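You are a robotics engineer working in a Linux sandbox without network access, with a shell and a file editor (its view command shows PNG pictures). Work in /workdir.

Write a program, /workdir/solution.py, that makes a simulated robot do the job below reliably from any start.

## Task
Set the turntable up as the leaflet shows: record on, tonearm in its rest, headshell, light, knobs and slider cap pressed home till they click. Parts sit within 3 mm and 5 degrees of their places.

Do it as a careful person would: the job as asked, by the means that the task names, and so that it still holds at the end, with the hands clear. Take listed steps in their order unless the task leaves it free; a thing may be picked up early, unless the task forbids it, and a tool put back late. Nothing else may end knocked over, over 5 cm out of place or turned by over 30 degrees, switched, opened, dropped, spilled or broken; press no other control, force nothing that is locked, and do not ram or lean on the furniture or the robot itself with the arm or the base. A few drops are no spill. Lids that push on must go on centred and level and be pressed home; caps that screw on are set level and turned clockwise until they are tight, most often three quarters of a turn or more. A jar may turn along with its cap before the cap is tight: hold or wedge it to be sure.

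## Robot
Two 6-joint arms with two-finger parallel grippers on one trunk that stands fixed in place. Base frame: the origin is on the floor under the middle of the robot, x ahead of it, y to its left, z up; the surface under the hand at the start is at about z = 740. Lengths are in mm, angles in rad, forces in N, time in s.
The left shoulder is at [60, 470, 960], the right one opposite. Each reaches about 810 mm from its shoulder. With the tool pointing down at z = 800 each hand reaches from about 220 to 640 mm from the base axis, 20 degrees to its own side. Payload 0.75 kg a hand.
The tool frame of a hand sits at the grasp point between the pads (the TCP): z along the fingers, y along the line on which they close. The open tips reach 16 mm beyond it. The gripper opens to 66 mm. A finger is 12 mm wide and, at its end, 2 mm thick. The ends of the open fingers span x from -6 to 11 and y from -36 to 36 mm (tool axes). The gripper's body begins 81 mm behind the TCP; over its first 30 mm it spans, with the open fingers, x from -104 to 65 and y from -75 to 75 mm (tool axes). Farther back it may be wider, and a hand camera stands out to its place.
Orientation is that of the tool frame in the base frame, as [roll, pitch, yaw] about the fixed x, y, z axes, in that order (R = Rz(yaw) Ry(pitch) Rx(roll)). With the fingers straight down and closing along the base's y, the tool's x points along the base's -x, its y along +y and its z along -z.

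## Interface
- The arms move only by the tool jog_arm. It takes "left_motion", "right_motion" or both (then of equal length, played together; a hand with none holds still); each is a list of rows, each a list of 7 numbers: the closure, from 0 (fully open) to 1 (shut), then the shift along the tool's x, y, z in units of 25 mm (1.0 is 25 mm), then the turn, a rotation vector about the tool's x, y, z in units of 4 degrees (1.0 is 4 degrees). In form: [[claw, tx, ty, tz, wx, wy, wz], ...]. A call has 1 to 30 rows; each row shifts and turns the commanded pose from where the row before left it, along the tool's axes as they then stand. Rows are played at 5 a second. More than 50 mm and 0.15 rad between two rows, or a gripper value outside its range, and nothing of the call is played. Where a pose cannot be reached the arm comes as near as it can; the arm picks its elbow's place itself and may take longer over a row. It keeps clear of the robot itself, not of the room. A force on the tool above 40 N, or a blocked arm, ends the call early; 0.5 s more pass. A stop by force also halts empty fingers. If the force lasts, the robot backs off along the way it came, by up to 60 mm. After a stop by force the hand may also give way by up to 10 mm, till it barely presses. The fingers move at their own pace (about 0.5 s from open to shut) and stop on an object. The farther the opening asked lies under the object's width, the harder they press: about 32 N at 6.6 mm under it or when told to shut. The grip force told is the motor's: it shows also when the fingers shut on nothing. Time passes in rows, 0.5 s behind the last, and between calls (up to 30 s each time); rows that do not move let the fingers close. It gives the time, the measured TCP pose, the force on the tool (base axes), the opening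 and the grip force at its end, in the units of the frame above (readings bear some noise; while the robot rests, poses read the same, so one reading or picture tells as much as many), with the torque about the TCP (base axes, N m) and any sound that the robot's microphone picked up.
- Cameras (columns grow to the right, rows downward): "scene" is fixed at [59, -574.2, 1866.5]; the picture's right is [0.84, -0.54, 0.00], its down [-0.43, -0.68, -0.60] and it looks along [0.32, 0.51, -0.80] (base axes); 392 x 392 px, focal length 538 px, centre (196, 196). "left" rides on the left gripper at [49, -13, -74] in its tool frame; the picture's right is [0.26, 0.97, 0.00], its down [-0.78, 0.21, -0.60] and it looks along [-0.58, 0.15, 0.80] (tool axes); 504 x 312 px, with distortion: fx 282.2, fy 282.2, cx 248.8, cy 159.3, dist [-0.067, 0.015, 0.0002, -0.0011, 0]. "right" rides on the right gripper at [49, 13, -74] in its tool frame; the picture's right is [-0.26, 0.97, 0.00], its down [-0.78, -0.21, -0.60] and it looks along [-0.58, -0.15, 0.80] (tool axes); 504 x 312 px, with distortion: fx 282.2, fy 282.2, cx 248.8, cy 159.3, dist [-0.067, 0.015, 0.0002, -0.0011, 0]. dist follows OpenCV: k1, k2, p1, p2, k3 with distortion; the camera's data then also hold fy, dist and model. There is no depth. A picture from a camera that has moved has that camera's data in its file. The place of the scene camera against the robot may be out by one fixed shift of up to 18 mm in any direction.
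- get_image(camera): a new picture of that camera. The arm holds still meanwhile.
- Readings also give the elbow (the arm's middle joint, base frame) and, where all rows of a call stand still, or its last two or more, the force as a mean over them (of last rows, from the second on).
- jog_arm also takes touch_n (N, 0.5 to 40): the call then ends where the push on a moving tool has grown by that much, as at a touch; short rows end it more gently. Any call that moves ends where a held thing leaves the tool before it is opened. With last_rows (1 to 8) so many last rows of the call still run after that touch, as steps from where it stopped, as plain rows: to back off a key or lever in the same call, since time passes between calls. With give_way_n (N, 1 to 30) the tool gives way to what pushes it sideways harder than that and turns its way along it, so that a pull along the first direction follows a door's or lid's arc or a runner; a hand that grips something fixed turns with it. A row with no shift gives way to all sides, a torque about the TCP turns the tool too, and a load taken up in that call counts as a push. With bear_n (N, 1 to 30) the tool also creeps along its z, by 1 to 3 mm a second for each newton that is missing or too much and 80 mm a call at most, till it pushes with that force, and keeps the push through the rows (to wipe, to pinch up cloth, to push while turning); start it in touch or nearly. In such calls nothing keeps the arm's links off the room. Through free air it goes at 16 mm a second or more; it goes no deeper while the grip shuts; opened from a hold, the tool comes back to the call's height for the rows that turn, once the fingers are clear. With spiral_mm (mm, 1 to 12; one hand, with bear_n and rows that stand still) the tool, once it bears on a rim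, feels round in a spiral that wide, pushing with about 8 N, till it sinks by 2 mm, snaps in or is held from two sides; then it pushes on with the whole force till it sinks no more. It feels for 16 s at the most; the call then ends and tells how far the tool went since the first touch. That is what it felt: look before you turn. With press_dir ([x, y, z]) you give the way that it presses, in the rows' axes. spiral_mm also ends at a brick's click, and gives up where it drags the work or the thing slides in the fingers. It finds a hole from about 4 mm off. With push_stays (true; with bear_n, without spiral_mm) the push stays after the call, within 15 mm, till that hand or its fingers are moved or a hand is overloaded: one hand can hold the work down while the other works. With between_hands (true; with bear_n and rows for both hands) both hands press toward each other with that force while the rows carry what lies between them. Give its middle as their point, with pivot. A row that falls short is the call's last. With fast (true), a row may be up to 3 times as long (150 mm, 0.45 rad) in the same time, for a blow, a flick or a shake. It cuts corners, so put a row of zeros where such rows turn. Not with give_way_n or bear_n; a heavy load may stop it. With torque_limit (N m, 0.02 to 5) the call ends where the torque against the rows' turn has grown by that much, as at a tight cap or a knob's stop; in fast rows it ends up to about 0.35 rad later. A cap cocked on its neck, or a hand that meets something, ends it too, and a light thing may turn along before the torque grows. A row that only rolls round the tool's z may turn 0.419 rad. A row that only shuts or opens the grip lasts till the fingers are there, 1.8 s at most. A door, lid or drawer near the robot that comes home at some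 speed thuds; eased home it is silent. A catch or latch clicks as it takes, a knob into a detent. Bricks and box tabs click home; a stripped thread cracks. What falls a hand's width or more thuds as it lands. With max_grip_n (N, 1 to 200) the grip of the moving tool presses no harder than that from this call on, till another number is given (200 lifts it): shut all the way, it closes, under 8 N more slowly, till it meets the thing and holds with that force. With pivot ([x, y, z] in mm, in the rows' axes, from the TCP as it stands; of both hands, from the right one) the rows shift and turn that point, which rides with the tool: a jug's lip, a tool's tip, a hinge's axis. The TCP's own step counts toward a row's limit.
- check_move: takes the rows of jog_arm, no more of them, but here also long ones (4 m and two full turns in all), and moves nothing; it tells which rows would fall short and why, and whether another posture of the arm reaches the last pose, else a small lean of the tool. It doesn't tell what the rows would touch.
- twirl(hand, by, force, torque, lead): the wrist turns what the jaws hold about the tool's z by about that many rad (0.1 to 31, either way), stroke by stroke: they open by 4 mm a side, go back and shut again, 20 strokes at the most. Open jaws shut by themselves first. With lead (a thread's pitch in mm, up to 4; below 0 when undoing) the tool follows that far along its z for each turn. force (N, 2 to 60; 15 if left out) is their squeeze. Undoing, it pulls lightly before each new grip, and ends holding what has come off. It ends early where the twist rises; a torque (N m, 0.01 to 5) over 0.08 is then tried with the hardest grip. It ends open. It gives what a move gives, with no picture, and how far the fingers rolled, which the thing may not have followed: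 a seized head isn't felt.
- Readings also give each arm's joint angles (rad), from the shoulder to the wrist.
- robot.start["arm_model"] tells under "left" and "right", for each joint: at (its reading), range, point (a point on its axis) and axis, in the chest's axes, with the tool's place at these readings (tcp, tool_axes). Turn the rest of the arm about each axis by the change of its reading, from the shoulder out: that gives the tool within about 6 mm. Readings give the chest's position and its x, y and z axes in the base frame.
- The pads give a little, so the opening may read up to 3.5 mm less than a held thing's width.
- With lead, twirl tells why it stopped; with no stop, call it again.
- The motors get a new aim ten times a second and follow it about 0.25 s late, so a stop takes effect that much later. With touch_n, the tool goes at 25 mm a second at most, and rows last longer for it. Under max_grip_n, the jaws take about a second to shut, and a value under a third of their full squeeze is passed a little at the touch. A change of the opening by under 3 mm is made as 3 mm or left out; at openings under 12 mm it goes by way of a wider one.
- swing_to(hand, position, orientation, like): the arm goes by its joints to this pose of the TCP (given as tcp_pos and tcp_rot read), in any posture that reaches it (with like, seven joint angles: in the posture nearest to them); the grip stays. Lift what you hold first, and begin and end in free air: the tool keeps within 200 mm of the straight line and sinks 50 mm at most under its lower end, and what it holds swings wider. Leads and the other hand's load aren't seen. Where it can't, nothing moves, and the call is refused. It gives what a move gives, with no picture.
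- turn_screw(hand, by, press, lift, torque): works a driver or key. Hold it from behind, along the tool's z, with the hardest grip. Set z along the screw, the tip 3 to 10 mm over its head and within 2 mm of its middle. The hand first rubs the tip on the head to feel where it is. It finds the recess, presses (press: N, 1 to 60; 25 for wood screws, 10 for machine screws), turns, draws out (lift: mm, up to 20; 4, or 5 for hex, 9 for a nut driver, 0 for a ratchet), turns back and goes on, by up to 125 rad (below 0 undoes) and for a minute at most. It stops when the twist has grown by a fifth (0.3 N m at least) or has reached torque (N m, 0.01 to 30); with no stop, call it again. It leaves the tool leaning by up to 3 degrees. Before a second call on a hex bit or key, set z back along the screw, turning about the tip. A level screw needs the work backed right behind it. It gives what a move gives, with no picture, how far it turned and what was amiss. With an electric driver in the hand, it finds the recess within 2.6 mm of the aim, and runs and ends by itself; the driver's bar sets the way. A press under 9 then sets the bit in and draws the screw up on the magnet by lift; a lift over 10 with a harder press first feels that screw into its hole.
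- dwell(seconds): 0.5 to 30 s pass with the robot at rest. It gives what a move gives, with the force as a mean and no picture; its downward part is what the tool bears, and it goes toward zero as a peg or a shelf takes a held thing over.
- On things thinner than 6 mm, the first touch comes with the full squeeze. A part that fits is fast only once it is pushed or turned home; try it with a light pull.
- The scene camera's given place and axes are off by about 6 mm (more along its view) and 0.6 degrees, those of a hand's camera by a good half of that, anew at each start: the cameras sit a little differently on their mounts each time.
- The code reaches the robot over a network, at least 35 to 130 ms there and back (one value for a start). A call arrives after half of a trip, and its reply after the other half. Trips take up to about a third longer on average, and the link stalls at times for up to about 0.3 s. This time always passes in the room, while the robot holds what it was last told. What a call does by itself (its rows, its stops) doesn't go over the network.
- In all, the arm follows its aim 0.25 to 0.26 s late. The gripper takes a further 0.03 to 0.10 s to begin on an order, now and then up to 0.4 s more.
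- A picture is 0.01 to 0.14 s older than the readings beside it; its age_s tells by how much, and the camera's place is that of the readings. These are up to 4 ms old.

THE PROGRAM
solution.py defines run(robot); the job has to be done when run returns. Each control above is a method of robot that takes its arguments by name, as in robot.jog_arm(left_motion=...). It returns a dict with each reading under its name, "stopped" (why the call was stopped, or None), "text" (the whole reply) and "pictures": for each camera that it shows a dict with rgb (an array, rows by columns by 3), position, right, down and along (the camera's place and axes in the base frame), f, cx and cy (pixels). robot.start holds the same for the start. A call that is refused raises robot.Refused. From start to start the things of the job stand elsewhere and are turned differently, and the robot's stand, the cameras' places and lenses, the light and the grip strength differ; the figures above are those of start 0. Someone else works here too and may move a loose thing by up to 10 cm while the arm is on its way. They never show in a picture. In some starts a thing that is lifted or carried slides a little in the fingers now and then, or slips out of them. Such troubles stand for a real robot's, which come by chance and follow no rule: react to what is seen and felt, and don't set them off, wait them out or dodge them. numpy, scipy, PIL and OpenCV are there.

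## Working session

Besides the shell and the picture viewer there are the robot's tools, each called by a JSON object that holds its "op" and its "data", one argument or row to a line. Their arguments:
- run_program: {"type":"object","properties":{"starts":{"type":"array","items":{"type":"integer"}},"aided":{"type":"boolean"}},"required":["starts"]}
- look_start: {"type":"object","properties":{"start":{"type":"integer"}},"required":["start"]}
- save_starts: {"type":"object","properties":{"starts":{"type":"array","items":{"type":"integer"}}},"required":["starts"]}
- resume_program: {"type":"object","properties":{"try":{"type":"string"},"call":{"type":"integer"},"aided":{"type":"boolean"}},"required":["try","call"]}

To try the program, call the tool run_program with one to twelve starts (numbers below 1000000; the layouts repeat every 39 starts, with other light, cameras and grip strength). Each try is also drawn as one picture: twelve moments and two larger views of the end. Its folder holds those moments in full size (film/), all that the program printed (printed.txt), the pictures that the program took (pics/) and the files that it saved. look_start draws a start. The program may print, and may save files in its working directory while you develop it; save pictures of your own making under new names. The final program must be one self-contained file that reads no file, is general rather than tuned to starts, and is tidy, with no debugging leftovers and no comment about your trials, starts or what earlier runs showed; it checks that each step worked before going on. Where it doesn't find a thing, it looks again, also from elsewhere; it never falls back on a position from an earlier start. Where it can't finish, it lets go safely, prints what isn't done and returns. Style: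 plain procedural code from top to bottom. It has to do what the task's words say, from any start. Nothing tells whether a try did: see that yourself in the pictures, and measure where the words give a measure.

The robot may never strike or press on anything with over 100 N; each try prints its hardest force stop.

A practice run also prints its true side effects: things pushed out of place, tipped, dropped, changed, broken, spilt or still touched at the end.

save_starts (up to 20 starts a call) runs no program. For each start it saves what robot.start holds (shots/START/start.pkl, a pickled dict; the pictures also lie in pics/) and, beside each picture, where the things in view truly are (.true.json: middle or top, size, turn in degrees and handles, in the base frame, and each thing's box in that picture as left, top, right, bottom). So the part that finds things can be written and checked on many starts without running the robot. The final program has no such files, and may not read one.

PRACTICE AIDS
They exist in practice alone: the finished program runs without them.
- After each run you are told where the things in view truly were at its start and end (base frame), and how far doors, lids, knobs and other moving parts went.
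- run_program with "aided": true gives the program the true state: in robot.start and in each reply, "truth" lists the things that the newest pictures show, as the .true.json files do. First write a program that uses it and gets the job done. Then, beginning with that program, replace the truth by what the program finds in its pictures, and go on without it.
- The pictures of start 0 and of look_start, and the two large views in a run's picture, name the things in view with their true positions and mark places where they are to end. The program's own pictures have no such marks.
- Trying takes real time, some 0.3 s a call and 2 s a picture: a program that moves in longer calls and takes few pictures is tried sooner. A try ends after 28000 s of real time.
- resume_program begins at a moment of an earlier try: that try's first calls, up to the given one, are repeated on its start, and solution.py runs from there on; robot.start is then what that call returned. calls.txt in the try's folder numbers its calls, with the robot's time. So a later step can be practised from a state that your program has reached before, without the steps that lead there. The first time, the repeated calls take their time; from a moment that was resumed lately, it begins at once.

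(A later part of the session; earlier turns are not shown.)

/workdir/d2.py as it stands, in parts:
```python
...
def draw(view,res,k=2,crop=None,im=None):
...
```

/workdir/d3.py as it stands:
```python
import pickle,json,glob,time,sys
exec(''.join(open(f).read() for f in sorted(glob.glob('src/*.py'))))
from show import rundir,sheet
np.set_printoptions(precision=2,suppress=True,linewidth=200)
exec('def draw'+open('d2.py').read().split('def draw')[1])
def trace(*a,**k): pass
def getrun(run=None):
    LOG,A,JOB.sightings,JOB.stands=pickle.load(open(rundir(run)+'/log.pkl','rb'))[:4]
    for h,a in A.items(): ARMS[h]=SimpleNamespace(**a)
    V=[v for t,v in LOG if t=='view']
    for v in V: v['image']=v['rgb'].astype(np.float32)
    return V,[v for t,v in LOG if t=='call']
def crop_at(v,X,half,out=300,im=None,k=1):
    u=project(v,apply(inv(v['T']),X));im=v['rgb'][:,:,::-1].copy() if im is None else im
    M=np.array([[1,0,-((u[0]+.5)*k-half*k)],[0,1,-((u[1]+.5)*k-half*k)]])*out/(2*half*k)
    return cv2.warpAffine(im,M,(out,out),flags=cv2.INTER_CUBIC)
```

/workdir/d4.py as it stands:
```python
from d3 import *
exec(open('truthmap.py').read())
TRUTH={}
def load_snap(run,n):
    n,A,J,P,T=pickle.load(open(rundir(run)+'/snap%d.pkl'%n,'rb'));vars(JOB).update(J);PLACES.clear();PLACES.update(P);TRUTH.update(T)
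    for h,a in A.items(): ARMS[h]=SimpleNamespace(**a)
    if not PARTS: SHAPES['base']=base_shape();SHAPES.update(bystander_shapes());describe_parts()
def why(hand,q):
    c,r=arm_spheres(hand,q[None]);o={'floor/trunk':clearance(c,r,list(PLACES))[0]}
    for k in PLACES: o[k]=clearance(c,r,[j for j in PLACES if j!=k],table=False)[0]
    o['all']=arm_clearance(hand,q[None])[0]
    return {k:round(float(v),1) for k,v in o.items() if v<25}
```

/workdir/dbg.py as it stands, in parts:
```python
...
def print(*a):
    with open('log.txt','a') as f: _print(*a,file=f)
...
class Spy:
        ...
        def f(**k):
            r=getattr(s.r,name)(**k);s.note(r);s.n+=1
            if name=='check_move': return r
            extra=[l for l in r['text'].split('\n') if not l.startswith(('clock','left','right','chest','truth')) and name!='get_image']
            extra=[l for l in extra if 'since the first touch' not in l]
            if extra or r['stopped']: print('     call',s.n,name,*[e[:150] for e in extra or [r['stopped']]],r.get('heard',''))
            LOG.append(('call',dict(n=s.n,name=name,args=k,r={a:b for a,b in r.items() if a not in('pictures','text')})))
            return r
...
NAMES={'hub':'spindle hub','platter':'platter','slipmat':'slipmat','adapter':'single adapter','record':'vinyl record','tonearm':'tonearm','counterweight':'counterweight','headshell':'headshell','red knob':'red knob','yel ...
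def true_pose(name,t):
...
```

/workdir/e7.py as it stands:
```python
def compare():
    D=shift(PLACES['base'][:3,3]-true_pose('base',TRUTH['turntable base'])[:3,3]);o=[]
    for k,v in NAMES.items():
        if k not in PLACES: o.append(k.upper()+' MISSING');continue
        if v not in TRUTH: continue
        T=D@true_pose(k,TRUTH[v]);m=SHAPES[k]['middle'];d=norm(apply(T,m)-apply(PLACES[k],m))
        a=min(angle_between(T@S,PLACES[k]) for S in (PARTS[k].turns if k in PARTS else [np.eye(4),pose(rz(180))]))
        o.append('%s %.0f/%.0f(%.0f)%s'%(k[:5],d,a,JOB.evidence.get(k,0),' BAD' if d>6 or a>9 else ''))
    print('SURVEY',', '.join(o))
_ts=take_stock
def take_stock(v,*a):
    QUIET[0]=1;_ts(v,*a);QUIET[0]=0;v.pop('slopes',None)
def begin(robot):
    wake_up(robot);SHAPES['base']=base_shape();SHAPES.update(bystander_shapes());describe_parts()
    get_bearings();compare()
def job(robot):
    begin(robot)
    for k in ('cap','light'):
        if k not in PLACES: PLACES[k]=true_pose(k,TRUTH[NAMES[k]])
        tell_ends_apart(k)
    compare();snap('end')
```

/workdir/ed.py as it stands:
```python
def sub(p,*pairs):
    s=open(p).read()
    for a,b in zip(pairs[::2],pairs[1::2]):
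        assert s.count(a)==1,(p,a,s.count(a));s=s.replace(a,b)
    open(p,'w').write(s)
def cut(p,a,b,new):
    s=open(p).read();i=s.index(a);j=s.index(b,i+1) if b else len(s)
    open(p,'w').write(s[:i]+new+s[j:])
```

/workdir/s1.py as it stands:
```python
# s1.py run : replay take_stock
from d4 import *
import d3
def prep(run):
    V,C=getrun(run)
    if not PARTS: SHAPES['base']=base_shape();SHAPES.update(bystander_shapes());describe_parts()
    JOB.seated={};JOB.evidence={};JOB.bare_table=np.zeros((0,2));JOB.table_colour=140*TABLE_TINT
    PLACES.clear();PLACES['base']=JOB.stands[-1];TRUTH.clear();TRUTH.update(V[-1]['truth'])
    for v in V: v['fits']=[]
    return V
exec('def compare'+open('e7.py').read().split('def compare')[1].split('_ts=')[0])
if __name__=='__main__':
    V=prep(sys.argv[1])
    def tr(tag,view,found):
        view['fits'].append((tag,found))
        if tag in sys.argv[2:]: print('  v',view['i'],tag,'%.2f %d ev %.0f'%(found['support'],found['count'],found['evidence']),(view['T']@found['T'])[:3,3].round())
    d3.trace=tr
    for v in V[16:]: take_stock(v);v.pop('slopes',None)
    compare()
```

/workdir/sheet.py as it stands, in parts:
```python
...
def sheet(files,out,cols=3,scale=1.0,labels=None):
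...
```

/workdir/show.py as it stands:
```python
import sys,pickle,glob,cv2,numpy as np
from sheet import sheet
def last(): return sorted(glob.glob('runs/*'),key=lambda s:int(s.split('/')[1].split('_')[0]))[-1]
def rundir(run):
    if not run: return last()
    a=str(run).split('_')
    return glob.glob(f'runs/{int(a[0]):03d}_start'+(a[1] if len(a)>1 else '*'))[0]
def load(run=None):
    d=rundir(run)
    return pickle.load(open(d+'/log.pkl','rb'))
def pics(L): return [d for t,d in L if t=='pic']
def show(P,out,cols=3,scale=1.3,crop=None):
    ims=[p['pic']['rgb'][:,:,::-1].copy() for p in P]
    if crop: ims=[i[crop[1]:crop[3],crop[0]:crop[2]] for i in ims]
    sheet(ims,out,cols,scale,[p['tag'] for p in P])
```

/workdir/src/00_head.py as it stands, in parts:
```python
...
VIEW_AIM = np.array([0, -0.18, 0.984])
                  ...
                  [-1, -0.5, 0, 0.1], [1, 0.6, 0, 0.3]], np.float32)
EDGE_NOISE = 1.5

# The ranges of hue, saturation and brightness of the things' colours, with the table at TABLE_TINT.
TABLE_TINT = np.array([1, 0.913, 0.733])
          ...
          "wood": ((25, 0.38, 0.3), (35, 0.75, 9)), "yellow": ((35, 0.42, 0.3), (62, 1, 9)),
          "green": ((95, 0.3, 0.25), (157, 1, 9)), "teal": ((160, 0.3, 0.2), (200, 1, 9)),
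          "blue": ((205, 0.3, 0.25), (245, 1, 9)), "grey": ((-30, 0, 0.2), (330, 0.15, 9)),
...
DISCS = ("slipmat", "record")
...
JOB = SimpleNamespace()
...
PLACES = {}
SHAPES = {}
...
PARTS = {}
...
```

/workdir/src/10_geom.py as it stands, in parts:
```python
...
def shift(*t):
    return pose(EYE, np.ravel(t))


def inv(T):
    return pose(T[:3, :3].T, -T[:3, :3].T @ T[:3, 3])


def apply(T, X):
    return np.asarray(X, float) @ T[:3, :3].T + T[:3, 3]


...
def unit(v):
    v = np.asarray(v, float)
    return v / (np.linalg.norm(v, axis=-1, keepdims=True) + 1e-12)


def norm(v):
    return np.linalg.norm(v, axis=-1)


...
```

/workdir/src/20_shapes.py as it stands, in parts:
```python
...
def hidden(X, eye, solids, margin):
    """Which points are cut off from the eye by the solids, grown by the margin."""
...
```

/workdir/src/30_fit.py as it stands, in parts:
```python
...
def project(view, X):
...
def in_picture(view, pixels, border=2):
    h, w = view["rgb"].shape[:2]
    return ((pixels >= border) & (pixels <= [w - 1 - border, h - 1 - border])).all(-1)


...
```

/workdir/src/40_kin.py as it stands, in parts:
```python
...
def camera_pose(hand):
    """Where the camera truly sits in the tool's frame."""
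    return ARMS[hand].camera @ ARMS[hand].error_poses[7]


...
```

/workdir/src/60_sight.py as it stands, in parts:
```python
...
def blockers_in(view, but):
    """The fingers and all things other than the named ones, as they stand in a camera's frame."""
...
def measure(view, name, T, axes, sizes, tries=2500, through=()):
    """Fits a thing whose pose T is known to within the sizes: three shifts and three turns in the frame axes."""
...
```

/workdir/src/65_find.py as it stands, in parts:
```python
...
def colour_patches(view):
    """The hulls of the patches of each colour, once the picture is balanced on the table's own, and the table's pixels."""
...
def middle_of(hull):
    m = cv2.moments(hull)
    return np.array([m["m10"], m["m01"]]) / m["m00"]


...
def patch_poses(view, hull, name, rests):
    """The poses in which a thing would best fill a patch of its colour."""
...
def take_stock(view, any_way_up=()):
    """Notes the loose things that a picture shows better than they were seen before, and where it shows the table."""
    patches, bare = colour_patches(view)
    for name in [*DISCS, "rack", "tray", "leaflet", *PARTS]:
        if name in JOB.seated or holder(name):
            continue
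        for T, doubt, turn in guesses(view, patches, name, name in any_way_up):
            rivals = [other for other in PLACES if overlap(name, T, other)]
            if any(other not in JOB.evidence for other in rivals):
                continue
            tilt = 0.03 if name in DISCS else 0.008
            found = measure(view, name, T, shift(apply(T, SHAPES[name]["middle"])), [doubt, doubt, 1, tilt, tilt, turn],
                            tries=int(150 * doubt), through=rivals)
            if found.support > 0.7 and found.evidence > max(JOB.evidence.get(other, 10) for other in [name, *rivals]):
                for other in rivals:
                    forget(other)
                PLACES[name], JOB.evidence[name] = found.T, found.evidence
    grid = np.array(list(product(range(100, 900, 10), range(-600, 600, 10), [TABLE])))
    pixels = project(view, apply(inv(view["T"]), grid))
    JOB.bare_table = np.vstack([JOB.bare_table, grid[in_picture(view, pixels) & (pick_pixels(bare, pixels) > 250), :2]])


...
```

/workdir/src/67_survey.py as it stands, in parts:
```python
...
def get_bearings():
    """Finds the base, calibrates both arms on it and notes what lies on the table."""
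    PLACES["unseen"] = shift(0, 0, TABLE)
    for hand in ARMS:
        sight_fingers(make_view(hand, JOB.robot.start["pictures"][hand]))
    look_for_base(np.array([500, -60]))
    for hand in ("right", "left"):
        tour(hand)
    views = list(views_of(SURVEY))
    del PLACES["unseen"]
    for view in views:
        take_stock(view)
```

{"op": "run_program", "data": {
  "starts": [41,43,45,49,53,55,58,63,66,69],
  "aided": true
}}

```text
start 41: the program ran to its end; ended at 127 s after 89 calls; force stops 0; side effects: none; picture: runs/037_start41/film.png
truly, at the start (base frame, mm): turntable base middle [523.0, 13.0, 780.0], turned -94.0 degrees; spindle hub middle [319.0, 113.0, 761.0], turned 148.0 degrees; platter middle [366.0, 302.0, 747.0], turned -94.0 degrees; slipmat middle [523.0, 329.0, 832.0], turned -94.0 degrees; single adapter middle [332.0, 17.0, 748.0], turned -176.0 degrees; vinyl record middle [581.0, 325.0, 835.0], turned -94.0 degrees; tonearm middle [525.0, -190.0, 753.0], turned -86.0 degrees; counterweight middle [546.0, -259.0, 770.0], turned -89.0 degrees; headshell middle [350.0, -158.0, 749.0], turned -93.0 degrees; target light middle [331.0, -285.0, 747.0], turned -79.0 degrees; red knob middle [663.0, -317.0, 749.0], turned 99.0 degrees; yellow knob middle [334.0, -116.0, 749.0], turned 89.0 degrees; blue knob middle [331.0, -201.0, 749.0], turned -125.0 degrees; slider cap middle [377.0, -278.0, 747.0], turned -118.0 degrees; record rack middle [553.0, 327.0, 760.0], turned -94.0 degrees; parts block middle [571.0, -257.0, 750.0], turned -89.0 degrees
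truly, at the end (base frame, mm): turntable base middle [523.0, 13.0, 780.0], turned -94.0 degrees; spindle hub middle [319.0, 113.0, 761.0], turned 148.0 degrees; platter middle [366.0, 302.0, 747.0], turned -94.0 degrees; slipmat middle [523.0, 329.0, 832.0], turned -94.0 degrees; single adapter middle [332.0, 17.0, 748.0], turned -176.0 degrees; vinyl record middle [581.0, 325.0, 835.0], turned -94.0 degrees; tonearm middle [525.0, -190.0, 753.0], turned -86.0 degrees; counterweight middle [546.0, -259.0, 770.0], turned -89.0 degrees; headshell middle [350.0, -158.0, 749.0], turned -93.0 degrees; target light middle [331.0, -285.0, 747.0], turned -79.0 degrees; red knob middle [663.0, -317.0, 749.0], turned 99.0 degrees; yellow knob middle [334.0, -116.0, 749.0], turned 89.0 degrees; blue knob middle [331.0, -201.0, 749.0], turned -125.0 degrees; slider cap middle [377.0, -278.0, 747.0], turned -118.0 degrees; parts block middle [571.0, -257.0, 750.0], turned -89.0 degrees; record rack middle [553.0, 327.0, 760.0], turned -94.0 degrees
solution.py:1026: RuntimeWarning: invalid value encountered in arccos
  return go_to_view(hand, target, distance, turns, 4 * np.arccos(turns @ camera_pose(hand)[:3, :3] @ VIEW_AIM @ unit(line)))

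start 43: the program ran to its end; ended at 138 s after 98 calls; force stops 0; side effects: none; picture: runs/037_start43/film.png
truly, at the start (base frame, mm): turntable base middle [525.0, 35.0, 780.0], turned -89.0 degrees; spindle hub middle [340.0, 201.0, 761.0], turned 11.0 degrees; platter middle [388.0, 382.0, 747.0], turned 82.0 degrees; slipmat middle [551.0, 318.0, 832.0], turned -73.0 degrees; single adapter middle [315.0, 101.0, 748.0], turned 5.0 degrees; vinyl record middle [607.0, 335.0, 835.0], turned -73.0 degrees; tonearm middle [556.0, -177.0, 753.0], turned -78.0 degrees; counterweight middle [535.0, -271.0, 770.0], turned -90.0 degrees; headshell middle [321.0, -92.0, 749.0], turned -81.0 degrees; target light middle [655.0, -263.0, 747.0], turned 166.0 degrees; red knob middle [432.0, -167.0, 749.0], turned 84.0 degrees; yellow knob middle [389.0, -237.0, 749.0], turned -82.0 degrees; blue knob middle [327.0, -246.0, 749.0], turned 24.0 degrees; slider cap middle [587.0, -355.0, 747.0], turned 105.0 degrees; parts block middle [560.0, -270.0, 750.0], turned -90.0 degrees; record rack middle [580.0, 327.0, 760.0], turned -73.0 degrees
truly, at the end (base frame, mm): turntable base middle [525.0, 35.0, 780.0], turned -89.0 degrees; spindle hub middle [340.0, 201.0, 761.0], turned 11.0 degrees; platter middle [388.0, 382.0, 747.0], turned 82.0 degrees; slipmat middle [551.0, 318.0, 832.0], turned -73.0 degrees; single adapter middle [315.0, 101.0, 748.0], turned 5.0 degrees; vinyl record middle [607.0, 335.0, 835.0], turned -73.0 degrees; counterweight middle [535.0, -271.0, 770.0], turned -90.0 degrees; headshell middle [321.0, -92.0, 749.0], turned -81.0 degrees; target light middle [655.0, -263.0, 747.0], turned 166.0 degrees; red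 knob middle [432.0, -167.0, 749.0], turned 84.0 degrees; slider cap middle [587.0, -355.0, 747.0], turned 105.0 degrees; parts block middle [560.0, -270.0, 750.0], turned -90.0 degrees; leaflet middle [829.0, -15.0, 873.0], turned -83.0 degrees; record rack middle [580.0, 327.0, 760.0], turned -73.0 degrees

start 45: the program ran to its end; ended at 124 s after 85 calls; force stops 0; side effects: none; picture: runs/037_start45/film.png
truly, at the start (base frame, mm): turntable base middle [537.0, -35.0, 780.0], turned -86.0 degrees; spindle hub middle [307.0, 110.0, 761.0], turned -90.0 degrees; platter middle [413.0, 306.0, 747.0], turned 84.0 degrees; slipmat middle [587.0, 262.0, 832.0], turned -85.0 degrees; single adapter middle [342.0, -66.0, 748.0], turned 105.0 degrees; vinyl record middle [645.0, 268.0, 835.0], turned -85.0 degrees; tonearm middle [556.0, -240.0, 753.0], turned -87.0 degrees; counterweight middle [546.0, -310.0, 770.0], turned -94.0 degrees; headshell middle [338.0, -183.0, 749.0], turned -88.0 degrees; target light middle [319.0, -278.0, 747.0], turned 151.0 degrees; red knob middle [569.0, -395.0, 749.0], turned 109.0 degrees; yellow knob middle [410.0, -322.0, 749.0], turned -80.0 degrees; blue knob middle [383.0, -121.0, 749.0], turned -33.0 degrees; slider cap middle [440.0, -412.0, 747.0], turned -113.0 degrees; parts block middle [571.0, -311.0, 750.0], turned -94.0 degrees
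truly, at the end (base frame, mm): turntable base middle [537.0, -35.0, 780.0], turned -86.0 degrees; spindle hub middle [307.0, 110.0, 761.0], turned -90.0 degrees; platter middle [413.0, 306.0, 747.0], turned 84.0 degrees; slipmat middle [587.0, 262.0, 832.0], turned -85.0 degrees; single adapter middle [342.0, -66.0, 748.0], turned 105.0 degrees; vinyl record middle [645.0, 268.0, 835.0], turned -85.0 degrees; tonearm middle [556.0, -240.0, 753.0], turned -87.0 degrees; counterweight middle [546.0, -310.0, 770.0], turned -94.0 degrees; headshell middle [338.0, -183.0, 749.0], turned -88.0 degrees; target light middle [319.0, -278.0, 747.0], turned 151.0 degrees; red knob middle [569.0, -395.0, 749.0], turned 109.0 degrees; yellow knob middle [410.0, -322.0, 749.0], turned -80.0 degrees; blue knob middle [383.0, -121.0, 749.0], turned -33.0 degrees; slider cap middle [440.0, -412.0, 747.0], turned -113.0 degrees; record rack middle [616.0, 265.0, 760.0], turned -85.0 degrees; leaflet middle [798.0, 29.0, 873.0], turned -88.0 degrees
solution.py:1026: RuntimeWarning: invalid value encountered in arccos
  return go_to_view(hand, target, distance, turns, 4 * np.arccos(turns @ camera_pose(hand)[:3, :3] @ VIEW_AIM @ unit(line)))

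start 49: the program ran to its end; ended at 128 s after 86 calls; force stops 0; side effects: none; picture: runs/037_start49/film.png
truly, at the start (base frame, mm): turntable base middle [540.0, 65.0, 780.0], turned -82.0 degrees; spindle hub middle [357.0, 152.0, 761.0], turned -109.0 degrees; platter middle [413.0, 383.0, 747.0], turned -8.0 degrees; slipmat middle [549.0, 373.0, 832.0], turned -92.0 degrees; single adapter middle [362.0, -94.0, 748.0], turned 85.0 degrees; vinyl record middle [607.0, 372.0, 835.0], turned -92.0 degrees; tonearm middle [534.0, -145.0, 753.0], turned -91.0 degrees; counterweight middle [488.0, -221.0, 770.0], turned -93.0 degrees; headshell middle [334.0, -34.0, 749.0], turned -112.0 degrees; target light middle [295.0, -211.0, 747.0], turned 98.0 degrees; red knob middle [420.0, -168.0, 749.0], turned -123.0 degrees; yellow knob middle [368.0, 80.0, 749.0], turned 57.0 degrees; blue knob middle [367.0, 257.0, 749.0], turned 114.0 degrees; slider cap middle [386.0, -255.0, 747.0], turned -178.0 degrees; parts block middle [513.0, -221.0, 750.0], turned -93.0 degrees; record rack middle [579.0, 373.0, 760.0], turned -92.0 degrees
truly, at the end (base frame, mm): turntable base middle [540.0, 65.0, 780.0], turned -82.0 degrees; spindle hub middle [357.0, 152.0, 761.0], turned -109.0 degrees; platter middle [413.0, 383.0, 747.0], turned -8.0 degrees; slipmat middle [549.0, 373.0, 832.0], turned -92.0 degrees; vinyl record middle [607.0, 372.0, 835.0], turned -92.0 degrees; tonearm middle [534.0, -145.0, 753.0], turned -91.0 degrees; counterweight middle [488.0, -221.0, 770.0], turned -93.0 degrees; target light middle [295.0, -211.0, 747.0], turned 98.0 degrees; red knob middle [420.0, -168.0, 749.0], turned -123.0 degrees;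 yellow knob middle [368.0, 80.0, 749.0], turned 57.0 degrees; blue knob middle [367.0, 257.0, 749.0], turned 114.0 degrees; slider cap middle [386.0, -255.0, 747.0], turned -178.0 degrees; parts block middle [513.0, -221.0, 750.0], turned -93.0 degrees; leaflet middle [798.0, -34.0, 873.0], turned -87.0 degrees; record rack middle [579.0, 373.0, 760.0], turned -92.0 degrees
solution.py:1026: RuntimeWarning: invalid value encountered in arccos
  return go_to_view(hand, target, distance, turns, 4 * np.arccos(turns @ camera_pose(hand)[:3, :3] @ VIEW_AIM @ unit(line)))

start 53: the program ran to its end; ended at 136 s after 98 calls; force stops 0; side effects: none; picture: runs/037_start53/film.png
truly, at the start (base frame, mm): turntable base middle [469.0, -47.0, 780.0], turned 91.0 degrees; spindle hub middle [302.0, -130.0, 761.0], turned 53.0 degrees; platter middle [294.0, 348.0, 747.0], turned 120.0 degrees; slipmat middle [555.0, 236.0, 832.0], turned -83.0 degrees; single adapter middle [229.0, -230.0, 748.0], turned 14.0 degrees; vinyl record middle [612.0, 244.0, 835.0], turned -83.0 degrees; tonearm middle [445.0, -248.0, 753.0], turned -82.0 degrees; counterweight middle [440.0, -323.0, 770.0], turned -89.0 degrees; headshell middle [211.0, -153.0, 749.0], turned -120.0 degrees; target light middle [420.0, -433.0, 747.0], turned 123.0 degrees; red knob middle [292.0, -20.0, 749.0], turned 67.0 degrees; yellow knob middle [379.0, -351.0, 749.0], turned 88.0 degrees; blue knob middle [306.0, 94.0, 749.0], turned -81.0 degrees; slider cap middle [369.0, -401.0, 747.0], turned -105.0 degrees; parts block middle [465.0, -322.0, 750.0], turned -89.0 degrees; record rack middle [584.0, 240.0, 760.0], turned -83.0 degrees
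truly, at the end (base frame, mm): turntable base middle [469.0, -47.0, 780.0], turned 91.0 degrees; spindle hub middle [302.0, -130.0, 761.0], turned 53.0 degrees; platter middle [294.0, 348.0, 747.0], turned 120.0 degrees; slipmat middle [555.0, 236.0, 832.0], turned -83.0 degrees; single adapter middle [229.0, -230.0, 748.0], turned 14.0 degrees; vinyl record middle [612.0, 244.0, 835.0], turned -83.0 degrees; tonearm middle [445.0, -248.0, 753.0], turned -82.0 degrees; counterweight middle [440.0, -323.0, 770.0], turned -89.0 degrees; headshell middle [211.0, -153.0, 749.0], turned -120.0 degrees; target light middle [366.0, -510.0, 747.0], turned 63.0 degrees; red knob middle [292.0, -20.0, 749.0], turned 67.0 degrees; yellow knob middle [379.0, -351.0, 749.0], turned 88.0 degrees; blue knob middle [306.0, 94.0, 749.0], turned -81.0 degrees; slider cap middle [369.0, -401.0, 747.0], turned -105.0 degrees; parts block middle [465.0, -322.0, 750.0], turned -89.0 degrees; record rack middle [584.0, 240.0, 760.0], turned -83.0 degrees
solution.py:1026: RuntimeWarning: invalid value encountered in arccos
  return go_to_view(hand, target, distance, turns, 4 * np.arccos(turns @ camera_pose(hand)[:3, :3] @ VIEW_AIM @ unit(line)))

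start 55: the program ran to its end; ended at 134 s after 96 calls; force stops 0; side effects: none; picture: runs/037_start55/film.png
truly, at the start (base frame, mm): turntable base middle [476.0, -38.0, 780.0], turned 91.0 degrees; spindle hub middle [273.0, 117.0, 761.0], turned -67.0 degrees; platter middle [341.0, 301.0, 747.0], turned 130.0 degrees; slipmat middle [501.0, 257.0, 832.0], turned -99.0 degrees; single adapter middle [286.0, 26.0, 748.0], turned 58.0 degrees; vinyl record middle [559.0, 248.0, 835.0], turned -99.0 degrees; tonearm middle [507.0, -241.0, 753.0], turned -95.0 degrees; counterweight middle [541.0, -344.0, 770.0], turned -60.0 degrees; headshell middle [274.0, -194.0, 749.0], turned -126.0 degrees; target light middle [375.0, -396.0, 747.0], turned 19.0 degrees; red knob middle [363.0, -246.0, 749.0], turned -94.0 degrees; yellow knob middle [321.0, -272.0, 749.0], turned 80.0 degrees; blue knob middle [329.0, -67.0, 749.0], turned 155.0 degrees; slider cap middle [267.0, -307.0, 747.0], turned -111.0 degrees; parts block middle [562.0, -330.0, 750.0], turned -60.0 degrees; record rack middle [531.0, 252.0, 760.0], turned -99.0 degrees
truly, at the end (base frame, mm): turntable base middle [476.0, -38.0, 780.0], turned 91.0 degrees; spindle hub middle [273.0, 117.0, 761.0], turned -67.0 degrees; platter middle [341.0, 301.0, 747.0], turned 130.0 degrees; slipmat middle [501.0, 257.0, 832.0], turned -99.0 degrees; single adapter middle [286.0, 26.0, 748.0], turned 58.0 degrees; vinyl record middle [559.0, 248.0, 835.0], turned -99.0 degrees; tonearm middle [507.0, -241.0, 753.0], turned -95.0 degrees; counterweight middle [541.0, -344.0, 770.0], turned -60.0 degrees; target light middle [375.0, -396.0, 747.0], turned 19.0 degrees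; red knob middle [363.0, -246.0, 749.0], turned -94.0 degrees; yellow knob middle [321.0, -272.0, 749.0], turned 80.0 degrees; blue knob middle [329.0, -67.0, 749.0], turned 155.0 degrees; slider cap middle [267.0, -307.0, 747.0], turned -111.0 degrees; parts block middle [562.0, -330.0, 750.0], turned -60.0 degrees; record rack middle [531.0, 252.0, 760.0], turned -99.0 degrees; leaflet middle [762.0, -12.0, 873.0], turned -81.0 degrees
solution.py:1026: RuntimeWarning: invalid value encountered in arccos
  return go_to_view(hand, target, distance, turns, 4 * np.arccos(turns @ camera_pose(hand)[:3, :3] @ VIEW_AIM @ unit(line)))

start 58: the program ran to its end; ended at 143 s after 95 calls; force stops 0; side effects: none; picture: runs/037_start58/film.png
truly, at the start (base frame, mm): turntable base middle [415.0, -16.0, 780.0], turned -91.0 degrees; spindle hub middle [240.0, 180.0, 761.0], turned -3.0 degrees; platter middle [272.0, 332.0, 747.0], turned 172.0 degrees; slipmat middle [451.0, 253.0, 832.0], turned -78.0 degrees; single adapter middle [251.0, -73.0, 748.0], turned 142.0 degrees; vinyl record middle [508.0, 265.0, 835.0], turned -78.0 degrees; tonearm middle [475.0, -231.0, 753.0], turned -96.0 degrees; counterweight middle [469.0, -317.0, 770.0], turned -115.0 degrees; headshell middle [249.0, -129.0, 749.0], turned -83.0 degrees; target light middle [574.0, -64.0, 747.0], turned -118.0 degrees; red knob middle [324.0, -318.0, 749.0], turned -87.0 degrees; yellow knob middle [213.0, 68.0, 749.0], turned -92.0 degrees; blue knob middle [267.0, 81.0, 749.0], turned -35.0 degrees; slider cap middle [285.0, -263.0, 747.0], turned 26.0 degrees; record rack middle [480.0, 260.0, 760.0], turned -78.0 degrees; parts block middle [492.0, -326.0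, 750.0], turned -115.0 degrees
truly, at the end (base frame, mm): turntable base middle [415.0, -16.0, 780.0], turned -91.0 degrees; spindle hub middle [240.0, 180.0, 761.0], turned -3.0 degrees; platter middle [272.0, 332.0, 747.0], turned 172.0 degrees; slipmat middle [451.0, 253.0, 832.0], turned -78.0 degrees; single adapter middle [251.0, -73.0, 748.0], turned 142.0 degrees; vinyl record middle [508.0, 265.0, 835.0], turned -78.0 degrees; tonearm middle [475.0, -231.0, 753.0], turned -96.0 degrees; counterweight middle [469.0, -317.0, 770.0], turned -115.0 degrees; headshell middle [249.0, -129.0, 749.0], turned -83.0 degrees; target light middle [574.0, -64.0, 747.0], turned -118.0 degrees; red knob middle [324.0, -318.0, 749.0], turned -87.0 degrees; yellow knob middle [213.0, 68.0, 749.0], turned -92.0 degrees; blue knob middle [267.0, 81.0, 749.0], turned -35.0 degrees; slider cap middle [285.0, -263.0, 747.0], turned 26.0 degrees; leaflet middle [690.0, -8.0, 873.0], turned -84.0 degrees; parts block middle [492.0, -326.0, 750.0], turned -115.0 degrees
solution.py:1026: RuntimeWarning: invalid value encountered in arccos
  return go_to_view(hand, target, distance, turns, 4 * np.arccos(turns @ camera_pose(hand)[:3, :3] @ VIEW_AIM @ unit(line)))

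start 63: the program ran to its end; ended at 127 s after 88 calls; force stops 0; side effects: none; picture: runs/037_start63/film.png
truly, at the start (base frame, mm): turntable base middle [524.0, -41.0, 780.0], turned -90.0 degrees; spindle hub middle [352.0, 97.0, 761.0], turned -105.0 degrees; platter middle [398.0, 247.0, 747.0], turned 96.0 degrees; slipmat middle [623.0, 239.0, 832.0], turned -94.0 degrees; single adapter middle [325.0, -41.0, 748.0], turned 139.0 degrees; vinyl record middle [681.0, 235.0, 835.0], turned -94.0 degrees; tonearm middle [549.0, -245.0, 753.0], turned -80.0 degrees; counterweight middle [565.0, -321.0, 770.0], turned -91.0 degrees; headshell middle [365.0, -200.0, 749.0], turned -111.0 degrees; target light middle [319.0, -124.0, 747.0], turned 126.0 degrees; red knob middle [531.0, -407.0, 749.0], turned 101.0 degrees; yellow knob middle [438.0, -278.0, 749.0], turned -40.0 degrees; blue knob middle [369.0, -347.0, 749.0], turned 139.0 degrees; slider cap middle [672.0, -179.0, 747.0], turned -94.0 degrees; parts block middle [590.0, -321.0, 750.0], turned -91.0 degrees; record rack middle [652.0, 237.0, 760.0], turned -94.0 degrees
truly, at the end (base frame, mm): turntable base middle [524.0, -41.0, 780.0], turned -90.0 degrees; spindle hub middle [352.0, 97.0, 761.0], turned -105.0 degrees; platter middle [398.0, 247.0, 747.0], turned 96.0 degrees; slipmat middle [623.0, 239.0, 832.0], turned -94.0 degrees; single adapter middle [325.0, -41.0, 748.0], turned 139.0 degrees; vinyl record middle [681.0, 235.0, 835.0], turned -94.0 degrees; tonearm middle [549.0, -245.0, 753.0], turned -80.0 degrees; counterweight middle [565.0, -321.0, 770.0], turned -91.0 degrees; headshell middle [365.0, -200.0, 749.0], turned -111.0 degrees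; target light middle [319.0, -124.0, 747.0], turned 126.0 degrees; red knob middle [531.0, -407.0, 749.0], turned 101.0 degrees; yellow knob middle [438.0, -278.0, 749.0], turned -40.0 degrees; blue knob middle [369.0, -347.0, 749.0], turned 139.0 degrees; slider cap middle [672.0, -179.0, 747.0], turned -94.0 degrees; record rack middle [652.0, 237.0, 760.0], turned -94.0 degrees; parts block middle [590.0, -321.0, 750.0], turned -91.0 degrees

start 66: the program ran to its end; ended at 129 s after 94 calls; force stops 0; side effects: none; picture: runs/037_start66/film.png
truly, at the start (base frame, mm): turntable base middle [405.0, -25.0, 780.0], turned -88.0 degrees; spindle hub middle [245.0, 94.0, 761.0], turned 88.0 degrees; platter middle [314.0, 288.0, 747.0], turned 84.0 degrees; slipmat middle [449.0, 256.0, 832.0], turned -85.0 degrees; single adapter middle [229.0, -46.0, 748.0], turned 59.0 degrees; vinyl record middle [507.0, 261.0, 835.0], turned -85.0 degrees; tonearm middle [430.0, -248.0, 753.0], turned -93.0 degrees; counterweight middle [445.0, -337.0, 770.0], turned -105.0 degrees; headshell middle [232.0, -221.0, 749.0], turned -72.0 degrees; target light middle [562.0, -57.0, 747.0], turned -153.0 degrees; red knob middle [316.0, -385.0, 749.0], turned 139.0 degrees; yellow knob middle [215.0, -146.0, 749.0], turned -5.0 degrees; blue knob middle [377.0, -340.0, 749.0], turned 156.0 degrees; slider cap middle [569.0, -286.0, 747.0], turned -164.0 degrees; parts block middle [469.0, -343.0, 750.0], turned -105.0 degrees; record rack middle [478.0, 258.0, 760.0], turned -85.0 degrees
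truly, at the end (base frame, mm): turntable base middle [405.0, -25.0, 780.0], turned -88.0 degrees; spindle hub middle [245.0, 94.0, 761.0], turned 88.0 degrees; platter middle [314.0, 288.0, 747.0], turned 84.0 degrees; slipmat middle [449.0, 256.0, 832.0], turned -85.0 degrees; single adapter middle [229.0, -46.0, 748.0], turned 59.0 degrees; vinyl record middle [507.0, 261.0, 835.0], turned -85.0 degrees; tonearm middle [430.0, -248.0, 753.0], turned -93.0 degrees; counterweight middle [445.0, -337.0, 770.0], turned -105.0 degrees; headshell middle [232.0, -221.0, 749.0], turned -72.0 degrees; target light middle [562.0, -57.0, 747.0], turned -153.0 degrees; yellow knob middle [215.0, -146.0, 749.0], turned -5.0 degrees; blue knob middle [377.0, -340.0, 749.0], turned 156.0 degrees; leaflet middle [713.0, 12.0, 873.0], turned -92.0 degrees; parts block middle [469.0, -343.0, 750.0], turned -105.0 degrees; record rack middle [478.0, 258.0, 760.0], turned -85.0 degrees
solution.py:1026: RuntimeWarning: invalid value encountered in arccos
  return go_to_view(hand, target, distance, turns, 4 * np.arccos(turns @ camera_pose(hand)[:3, :3] @ VIEW_AIM @ unit(line)))

start 69: the program ran to its end; ended at 124 s after 89 calls; force stops 0; side effects: none; picture: runs/037_start69/film.png
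truly, at the start (base frame, mm): turntable base middle [609.0, -44.0, 780.0], turned -87.0 degrees; spindle hub middle [369.0, -131.0, 761.0], turned 7.0 degrees; platter middle [448.0, 265.0, 747.0], turned 118.0 degrees; slipmat middle [612.0, 287.0, 832.0], turned -96.0 degrees; single adapter middle [428.0, 91.0, 748.0], turned -7.0 degrees; vinyl record middle [670.0, 281.0, 835.0], turned -96.0 degrees; tonearm middle [600.0, -247.0, 753.0], turned -89.0 degrees; counterweight middle [548.0, -379.0, 770.0], turned -51.0 degrees; headshell middle [438.0, -210.0, 749.0], turned -117.0 degrees; target light middle [462.0, -281.0, 747.0], turned 62.0 degrees; red knob middle [748.0, -281.0, 749.0], turned -36.0 degrees; yellow knob middle [366.0, -342.0, 749.0], turned -159.0 degrees; blue knob middle [355.0, 56.0, 749.0], turned 140.0 degrees; slider cap middle [361.0, -269.0, 747.0], turned -139.0 degrees; record rack middle [641.0, 284.0, 760.0], turned -96.0 degrees
truly, at the end (base frame, mm): turntable base middle [609.0, -44.0, 780.0], turned -87.0 degrees; spindle hub middle [369.0, -131.0, 761.0], turned 7.0 degrees; platter middle [448.0, 265.0, 747.0], turned 118.0 degrees; slipmat middle [612.0, 287.0, 832.0], turned -96.0 degrees; single adapter middle [428.0, 91.0, 748.0], turned -7.0 degrees; vinyl record middle [670.0, 281.0, 835.0], turned -96.0 degrees; tonearm middle [600.0, -247.0, 753.0], turned -89.0 degrees; counterweight middle [548.0, -379.0, 770.0], turned -51.0 degrees; headshell middle [438.0, -210.0, 749.0], turned -117.0 degrees; target light middle [462.0, -281.0, 747.0], turned 62.0 degrees; red knob middle [748.0, -281.0, 749.0], turned -36.0 degrees; yellow knob middle [366.0, -342.0, 749.0], turned -159.0 degrees; blue knob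 middle [355.0, 56.0, 749.0], turned 140.0 degrees; slider cap middle [361.0, -269.0, 747.0], turned -139.0 degrees; parts block middle [567.0, -362.0, 750.0], turned -51.0 degrees; record rack middle [641.0, 284.0, 760.0], turned -96.0 degrees
solution.py:1026: RuntimeWarning: invalid value encountered in arccos
  return go_to_view(hand, target, distance, turns, 4 * np.arccos(turns @ camera_pose(hand)[:3, :3] @ VIEW_AIM @ unit(line)))
```

```bash
cd /workdir; for d in runs/037*; do echo $d; grep -E "SURVEY|ends|MOVED|RSS" $d/log.txt | sed -E 's/(^|, |SURVEY )[a-z ]+ [0-5]\/[0-9]\([0-9]+\)/\1/g; s/(, )+/, /g' | tr '\n' ';' | cut -c1-420; echo; done
```

```text
runs/037_start41
SURVEY , tonea 6/1(60), cap 1/178(18) BAD, ;  83  121 ends votes [52.9 88.1];  89  127 ends votes [83.1 22.9];SURVEY , tonea 6/1(60), ;RSS 173 CPU 43;

runs/037_start43
SURVEY , SLIPMAT MISSING, recor 7/2(79) BAD, RACK MISSING, ;  92  130 ends votes [91.0 57.6];  98  138 ends votes [80.8 17.8];SURVEY , SLIPMAT MISSING, recor 7/2(79) BAD, RACK MISSING, ;RSS 175 CPU 34;

runs/037_start45
SURVEY , ;  79  117 ends votes [86.4 50.6];  85  124 ends votes [83.0 31.4];SURVEY , ;RSS 170 CPU 45;

runs/037_start49
SURVEY , BLUE KNOB MISSING, ;  80  118 ends votes [90.2 54.1];  86  128 ends votes [90.5 36.3];SURVEY , BLUE KNOB MISSING, ;RSS 170 CPU 47;

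runs/037_start53
SURVEY , platt 9/1(279) BAD, RECORD MISSING, count 7/1(25) BAD, heads 6/1(31) BAD, yello 6/2(23) BAD, cap 8/179(18) BAD, RACK MISSING, ;  92  129 ends votes [51.0 86.2];     MOVED 95 target light [-54. -77.   0.] turn -60 tilt 90;  98  135 ends votes [4.9 -25.3];SURVEY , platt 9/1(279) BAD, RECORD MISSING, count 7/1(25) BAD, heads 6/1(31) BAD, yello 6/2(23) BAD, cap 8/1(18) BAD, light 95/65(20) BAD, RACK MISSING, ;RS

runs/037_start55
SURVEY , SLIPMAT MISSING, RACK MISSING, ;  90  127 ends votes [84.5 56.5];  96  134 ends votes [85.9 24.5];SURVEY , SLIPMAT MISSING, RACK MISSING, ;RSS 174 CPU 42;

runs/037_start58
SURVEY hub 7/5(94) BAD, platt 10/26(233) BAD, slipm 7/1(84) BAD, recor 7/2(118) BAD, tonea 6/1(61), count 6/1(22) BAD, red k 7/3(25) BAD, light 3/89(30) BAD, RACK MISSING, tray 6/1(73) BAD, leafl 9/1(38) BAD, ;  88  134 ends votes [87.4 62.0];  95  143 ends votes [70.3 30.7];SURVEY hub 7/5(94) BAD, platt 10/26(233) BAD, slipm 7/1(84) BAD, recor 7/2(118) BAD, tonea 6/1(61), count 6/1(22) BAD, red k 7/3(25) BAD, light 

runs/037_start63
SURVEY , ;  81  118 ends votes [76.9 42.8];  88  127 ends votes [70.3 23.6];SURVEY , ;RSS 172 CPU 44;

runs/037_start66
SURVEY , SLIPMAT MISSING, cap 3/177(17) BAD, RACK MISSING, leafl 6/1(60), ;  88  122 ends votes [51.0 87.6];  94  129 ends votes [68.5 31.5];SURVEY , SLIPMAT MISSING, RACK MISSING, leafl 6/1(60), ;RSS 174 CPU 42;

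runs/037_start69
SURVEY , SLIPMAT MISSING, RACK MISSING, leafl 69/0(16) BAD, ;  83  116 ends votes [83.4 44.0];  89  124 ends votes [76.8 28.6];SURVEY , SLIPMAT MISSING, RACK MISSING, leafl 69/0(16) BAD, ;RSS 170 CPU 34;
```

```bash
cd /workdir && cat > tmp_a.py <<'E'
from s1 import *
ims=[];lab=[]
for run in sys.argv[1:]:
    V=prep(run)
    D=shift(PLACES['base'][:3,3]-true_pose('base',TRUTH['turntable base'])[:3,3])
    for k in ('slipmat','record','rack'): PLACES[k]=D@true_pose(k,TRUTH[NAMES[k]])
    for v in V[16:23]:
        im=None;o=[]
        for k in ('slipmat','record','rack'):
            T=PLACES[k];f=measure(v,k,T,shift(apply(T,SHAPES[k]['middle'])),[5,5,1,.03,.03,.04])
            if f.count>60: im=draw(v,f.fit,2,im=im);o.append('%s %.2f %d'%(k[:3],f.support,f.evidence))
        if len(o)>1 and f.count>200: ims.append(crop_at(v,apply(PLACES['rack'],(0,0,70)),130,340,im,2));lab.append(' '.join(o));print(run,v['i'],o)
sheet(ims,'v/a.png',4,1,lab)
E
python tmp_a.py 37_43 37_55 37_66 37_69
```

```text
37_43 19 ['sli 0.91 189', 'rec 0.83 70', 'rac 0.51 27']
37_43 21 ['sli 0.97 54', 'rec 0.87 88', 'rac 0.73 77']
37_55 19 ['sli 0.91 253', 'rec 0.65 52', 'rac 0.53 32']
37_55 20 ['sli 0.84 74', 'rec 0.84 101', 'rac 0.58 48']
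37_66 19 ['sli 0.98 63', 'rec 0.90 126', 'rac 0.61 74']
37_66 20 ['sli 0.77 108', 'rec 0.74 59', 'rac 0.65 68']
37_69 16 ['sli 0.79 89', 'rec 0.73 69', 'rac 0.54 35']
37_69 18 ['sli 0.98 86', 'rec 0.92 128', 'rac 0.54 42']
```

View /workdir/v/a.png

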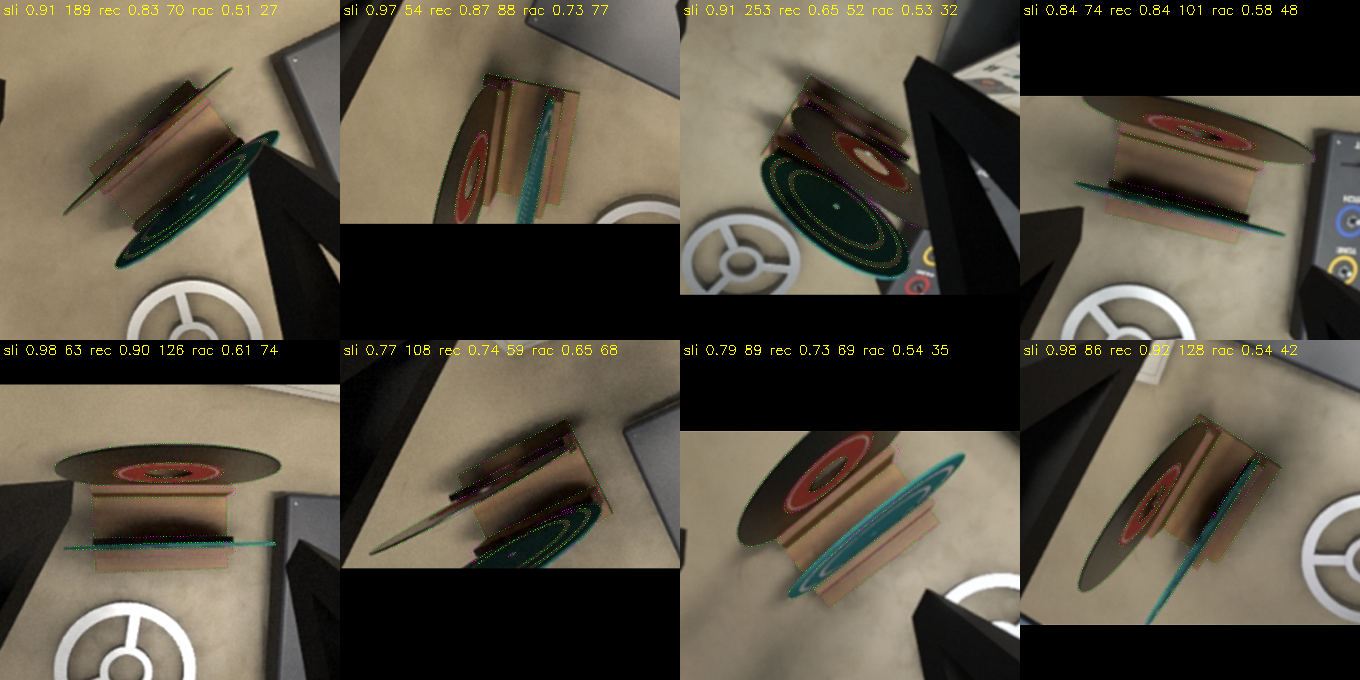

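```bash
cd /workdir && cat > tmp_b.py <<'E'
from ed import *
sub('src/55_travel.py','4 * np.arccos(turns @ camera_pose(hand)[:3, :3] @ VIEW_AIM @ unit(line)))','4 * norm(turns @ camera_pose(hand)[:3, :3] @ VIEW_AIM - unit(line)))')
sub('src/00_head.py','"teal": ((160, 0.3, 0.2), (200, 1, 9))','"teal": ((150, 0.3, 0.08), (200, 1, 9))')
sub('src/65_find.py','if found.support > 0.7 and found.evidence > max(','if found.support > LEAST_SUPPORT.get(name, 0.7) and found.evidence > max(')
sub('src/00_head.py','EDGE_NOISE = 1.5\n','EDGE_NOISE = 1.5\nLEAST_SUPPORT = {"rack": 0.48, "light": 0.58}\n')
sub('src/67_survey.py','for view in views:\n        take_stock','for view in 2 * views:\n        take_stock')
sub('s1.py','for v in V[16:]: take','for v in 2*[v for v in V[16:] if v["T"][2,3]>1050]: take')
sub('e7.py',"' BAD' if d>6 or a>9 else ''))","' BAD' if d>11 or a>9 else ''))","    print('SURVEY',', '.join(o))","    print('SURVEY',', '.join(x for x in o if 'BAD' in x or 'MISS' in x or 'light' in x))")
E
python tmp_b.py; cat > tmp_a.py <<'E'
from s1 import *
ims=[];lab=[]
for run,k in (('37_49','blue knob'),('37_58','light')):
    V=prep(run)
    D=shift(PLACES['base'][:3,3]-true_pose('base',TRUTH['turntable base'])[:3,3])
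    T=D@true_pose(k,TRUTH[NAMES[k]]);m=apply(T,SHAPES[k]['middle'])
    for v in V[16:]:
        if in_picture(v,project(v,apply(inv(v['T']),m)),8): ims.append(crop_at(v,m,40,220));lab.append(str(v['i']))
sheet(ims,'v/a.png',6,1,lab)
E
python tmp_a.py; (for r in 36_0 37_41 37_43 37_45 37_49 37_53; do echo $r $(python s1.py $r); done > o1.txt &  for r in 36_7 37_55 37_58 37_63 37_66 37_69; do echo $r $(python s1.py $r); done > o2.txt; wait); cat o1.txt o2.txt
```

```text
36_0 SURVEY platt 3/31(243) BAD, cap 1/180(22) BAD, light 250/16(19) BAD
37_41 SURVEY SLIPMAT MISSING, RECORD MISSING, cap 1/178(18) BAD, light 3/1(25), RACK MISSING
37_43 SURVEY light 1/1(30)
37_45 SURVEY SLIPMAT MISSING, RECORD MISSING, light 1/2(21), RACK MISSING
37_49 SURVEY PLATTER MISSING, SLIPMAT MISSING, RECORD MISSING, BLUE KNOB MISSING, light 3/0(30), RACK MISSING
37_53 SURVEY cap 8/179(18) BAD, light 95/65(20) BAD
36_7 SURVEY cap 1/180(18) BAD, light 1/1(28)
37_55 SURVEY light 1/0(27)
37_58 SURVEY platt 10/17(241) BAD, light 7/86(24) BAD
37_63 SURVEY light 2/3(13)
37_66 SURVEY cap 3/177(17) BAD, light 3/4(24)
37_69 SURVEY light 3/0(23), leafl 69/0(16) BAD
```

View /workdir/v/a.png

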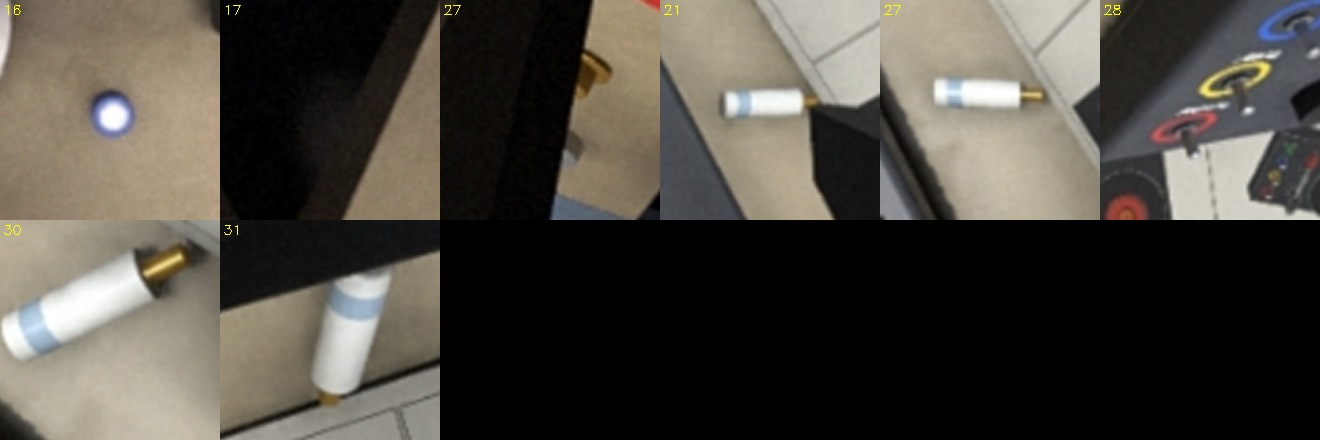

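```bash
cd /workdir && python - <<'E'
from ed import *
sub('s1.py','2*[v for v in V[16:] if v["T"][2,3]>1050]','2*[v for v in V if v["T"][2,3]>1090][-14:]')
E
cat > tmp_a.py <<'E'
from s1 import *
V=prep('37_49');k='blue knob'
D=shift(PLACES['base'][:3,3]-true_pose('base',TRUTH['turntable base'])[:3,3])
T=D@true_pose(k,TRUTH[NAMES[k]]);m=apply(T,SHAPES[k]['middle'])
print([(v['i'],v['T'][:3,3].round().tolist()) for v in V[12:] if in_picture(v,project(v,apply(inv(v['T']),m)),8)])
v=V[16];u=project(v,apply(inv(v['T']),m)).astype(int)
P,_=colour_patches(v)
b=cv2.GaussianBlur(v["image"], (0, 0), 0.6) / JOB.table_colour * TABLE_TINT
h=cv2.cvtColor(b.astype(np.float32),cv2.COLOR_RGB2HSV)
print(h[u[1],u[0]-11:u[0]+12].T, JOB.table_colour)
print([(middle_of(x),cv2.contourArea(x)) for x in P['blue'] if norm(middle_of(x)-u)<20])
f=measure(v,k,T,shift(m),[3,3,1,.008,.008,.1]);print(f.support,f.evidence)
E
python tmp_a.py
```

```text
[(12, [361.0, 113.0, 1137.0]), (13, [346.0, 370.0, 1138.0]), (14, [429.0, 495.0, 1135.0]), (16, [447.0, 290.0, 1138.0]), (17, [536.0, 150.0, 1127.0]), (27, [312.0, -344.0, 888.0])]
[[ 39.57  38.98  37.33  34.99  25.27 251.87 232.12 228.51 226.61 224.19 223.49 220.47 209.42 204.83 206.76 214.89 220.93 223.69 227.43 231.26 237.63 314.38  34.11]
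 [  0.25   0.25   0.25   0.21   0.11   0.1    0.29   0.35   0.32   0.23   0.16   0.1    0.06   0.05   0.05   0.07   0.11   0.17   0.24   0.26   0.17   0.04   0.14]
 [  0.93   0.9    0.86   0.81   0.71   0.65   0.76   1.     1.22   1.41   1.55   1.64   1.66   1.67   1.67   1.66   1.62   1.51   1.3    1.09   0.91   0.85   0.95]] [157. 139. 112.]
[(array([229.15, 178.2 ]), 27.0)]
0.926829268292683 21.600000888109207
```

```bash
cd /workdir && cat > tmp_a.py <<'E'
from s1 import *
import d3
ims=[];lab=[];stat={}
for run in ['36_0','36_7']+['37_%d'%s for s in (41,43,45,49,53,55,58,63,66,69)]:
    V=prep(run);V=[v for v in V if v["T"][2,3]>1090][-14:]
    D=shift(PLACES['base'][:3,3]-true_pose('base',TRUTH['turntable base'])[:3,3])
    TRUTH.update(V[-1]['truth'])
    for k in NAMES:
        if NAMES[k] in TRUTH and k!='base': PLACES[k]=D@true_pose(k,TRUTH[NAMES[k]])
    for v in V:
        P,_=colour_patches(v)
        for k in PARTS:
            if k in DISCS: continue
            m=apply(PLACES[k],SHAPES[k]['middle']);X=apply(inv(v['T']),m)
            if not in_picture(v,project(v,X),15+SHAPES[k]['radius']*.6): continue
            if any(hidden(apply(inv(T),X[None]),inv(T)[:3,3],f['solids'],3)[0] for f,T,_ in blockers_in(v,[k,'tray'])): continue
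            G=[T for h in P[SHAPES[k]['paint']] if norm(middle_of(h)-project(v,X))<30 for T in patch_poses(v,h,k,SHAPES[k]['rests'][:1]) if norm(apply(T,SHAPES[k]['middle'])-m)<15]
            s=stat.setdefault(k,[0,0]);s[0]+=bool(G);s[1]+=1
            if not G and k not in('counterweight','platter'): ims.append(crop_at(v,m,max(25,SHAPES[k]['radius']*.8),110));lab.append(k[:3]+run[3:])
print(stat)
sheet(ims[:72],'v/a.png',12,1,lab[:72])
E
python tmp_a.py
```

```text
{'adapter': [43, 43], 'blue knob': [27, 44], 'light': [36, 39], 'hub': [39, 40], 'yellow knob': [43, 44], 'platter': [25, 26], 'tonearm': [35, 38], 'counterweight': [0, 50], 'headshell': [39, 39], 'red knob': [37, 41], 'cap': [40, 40]}
```

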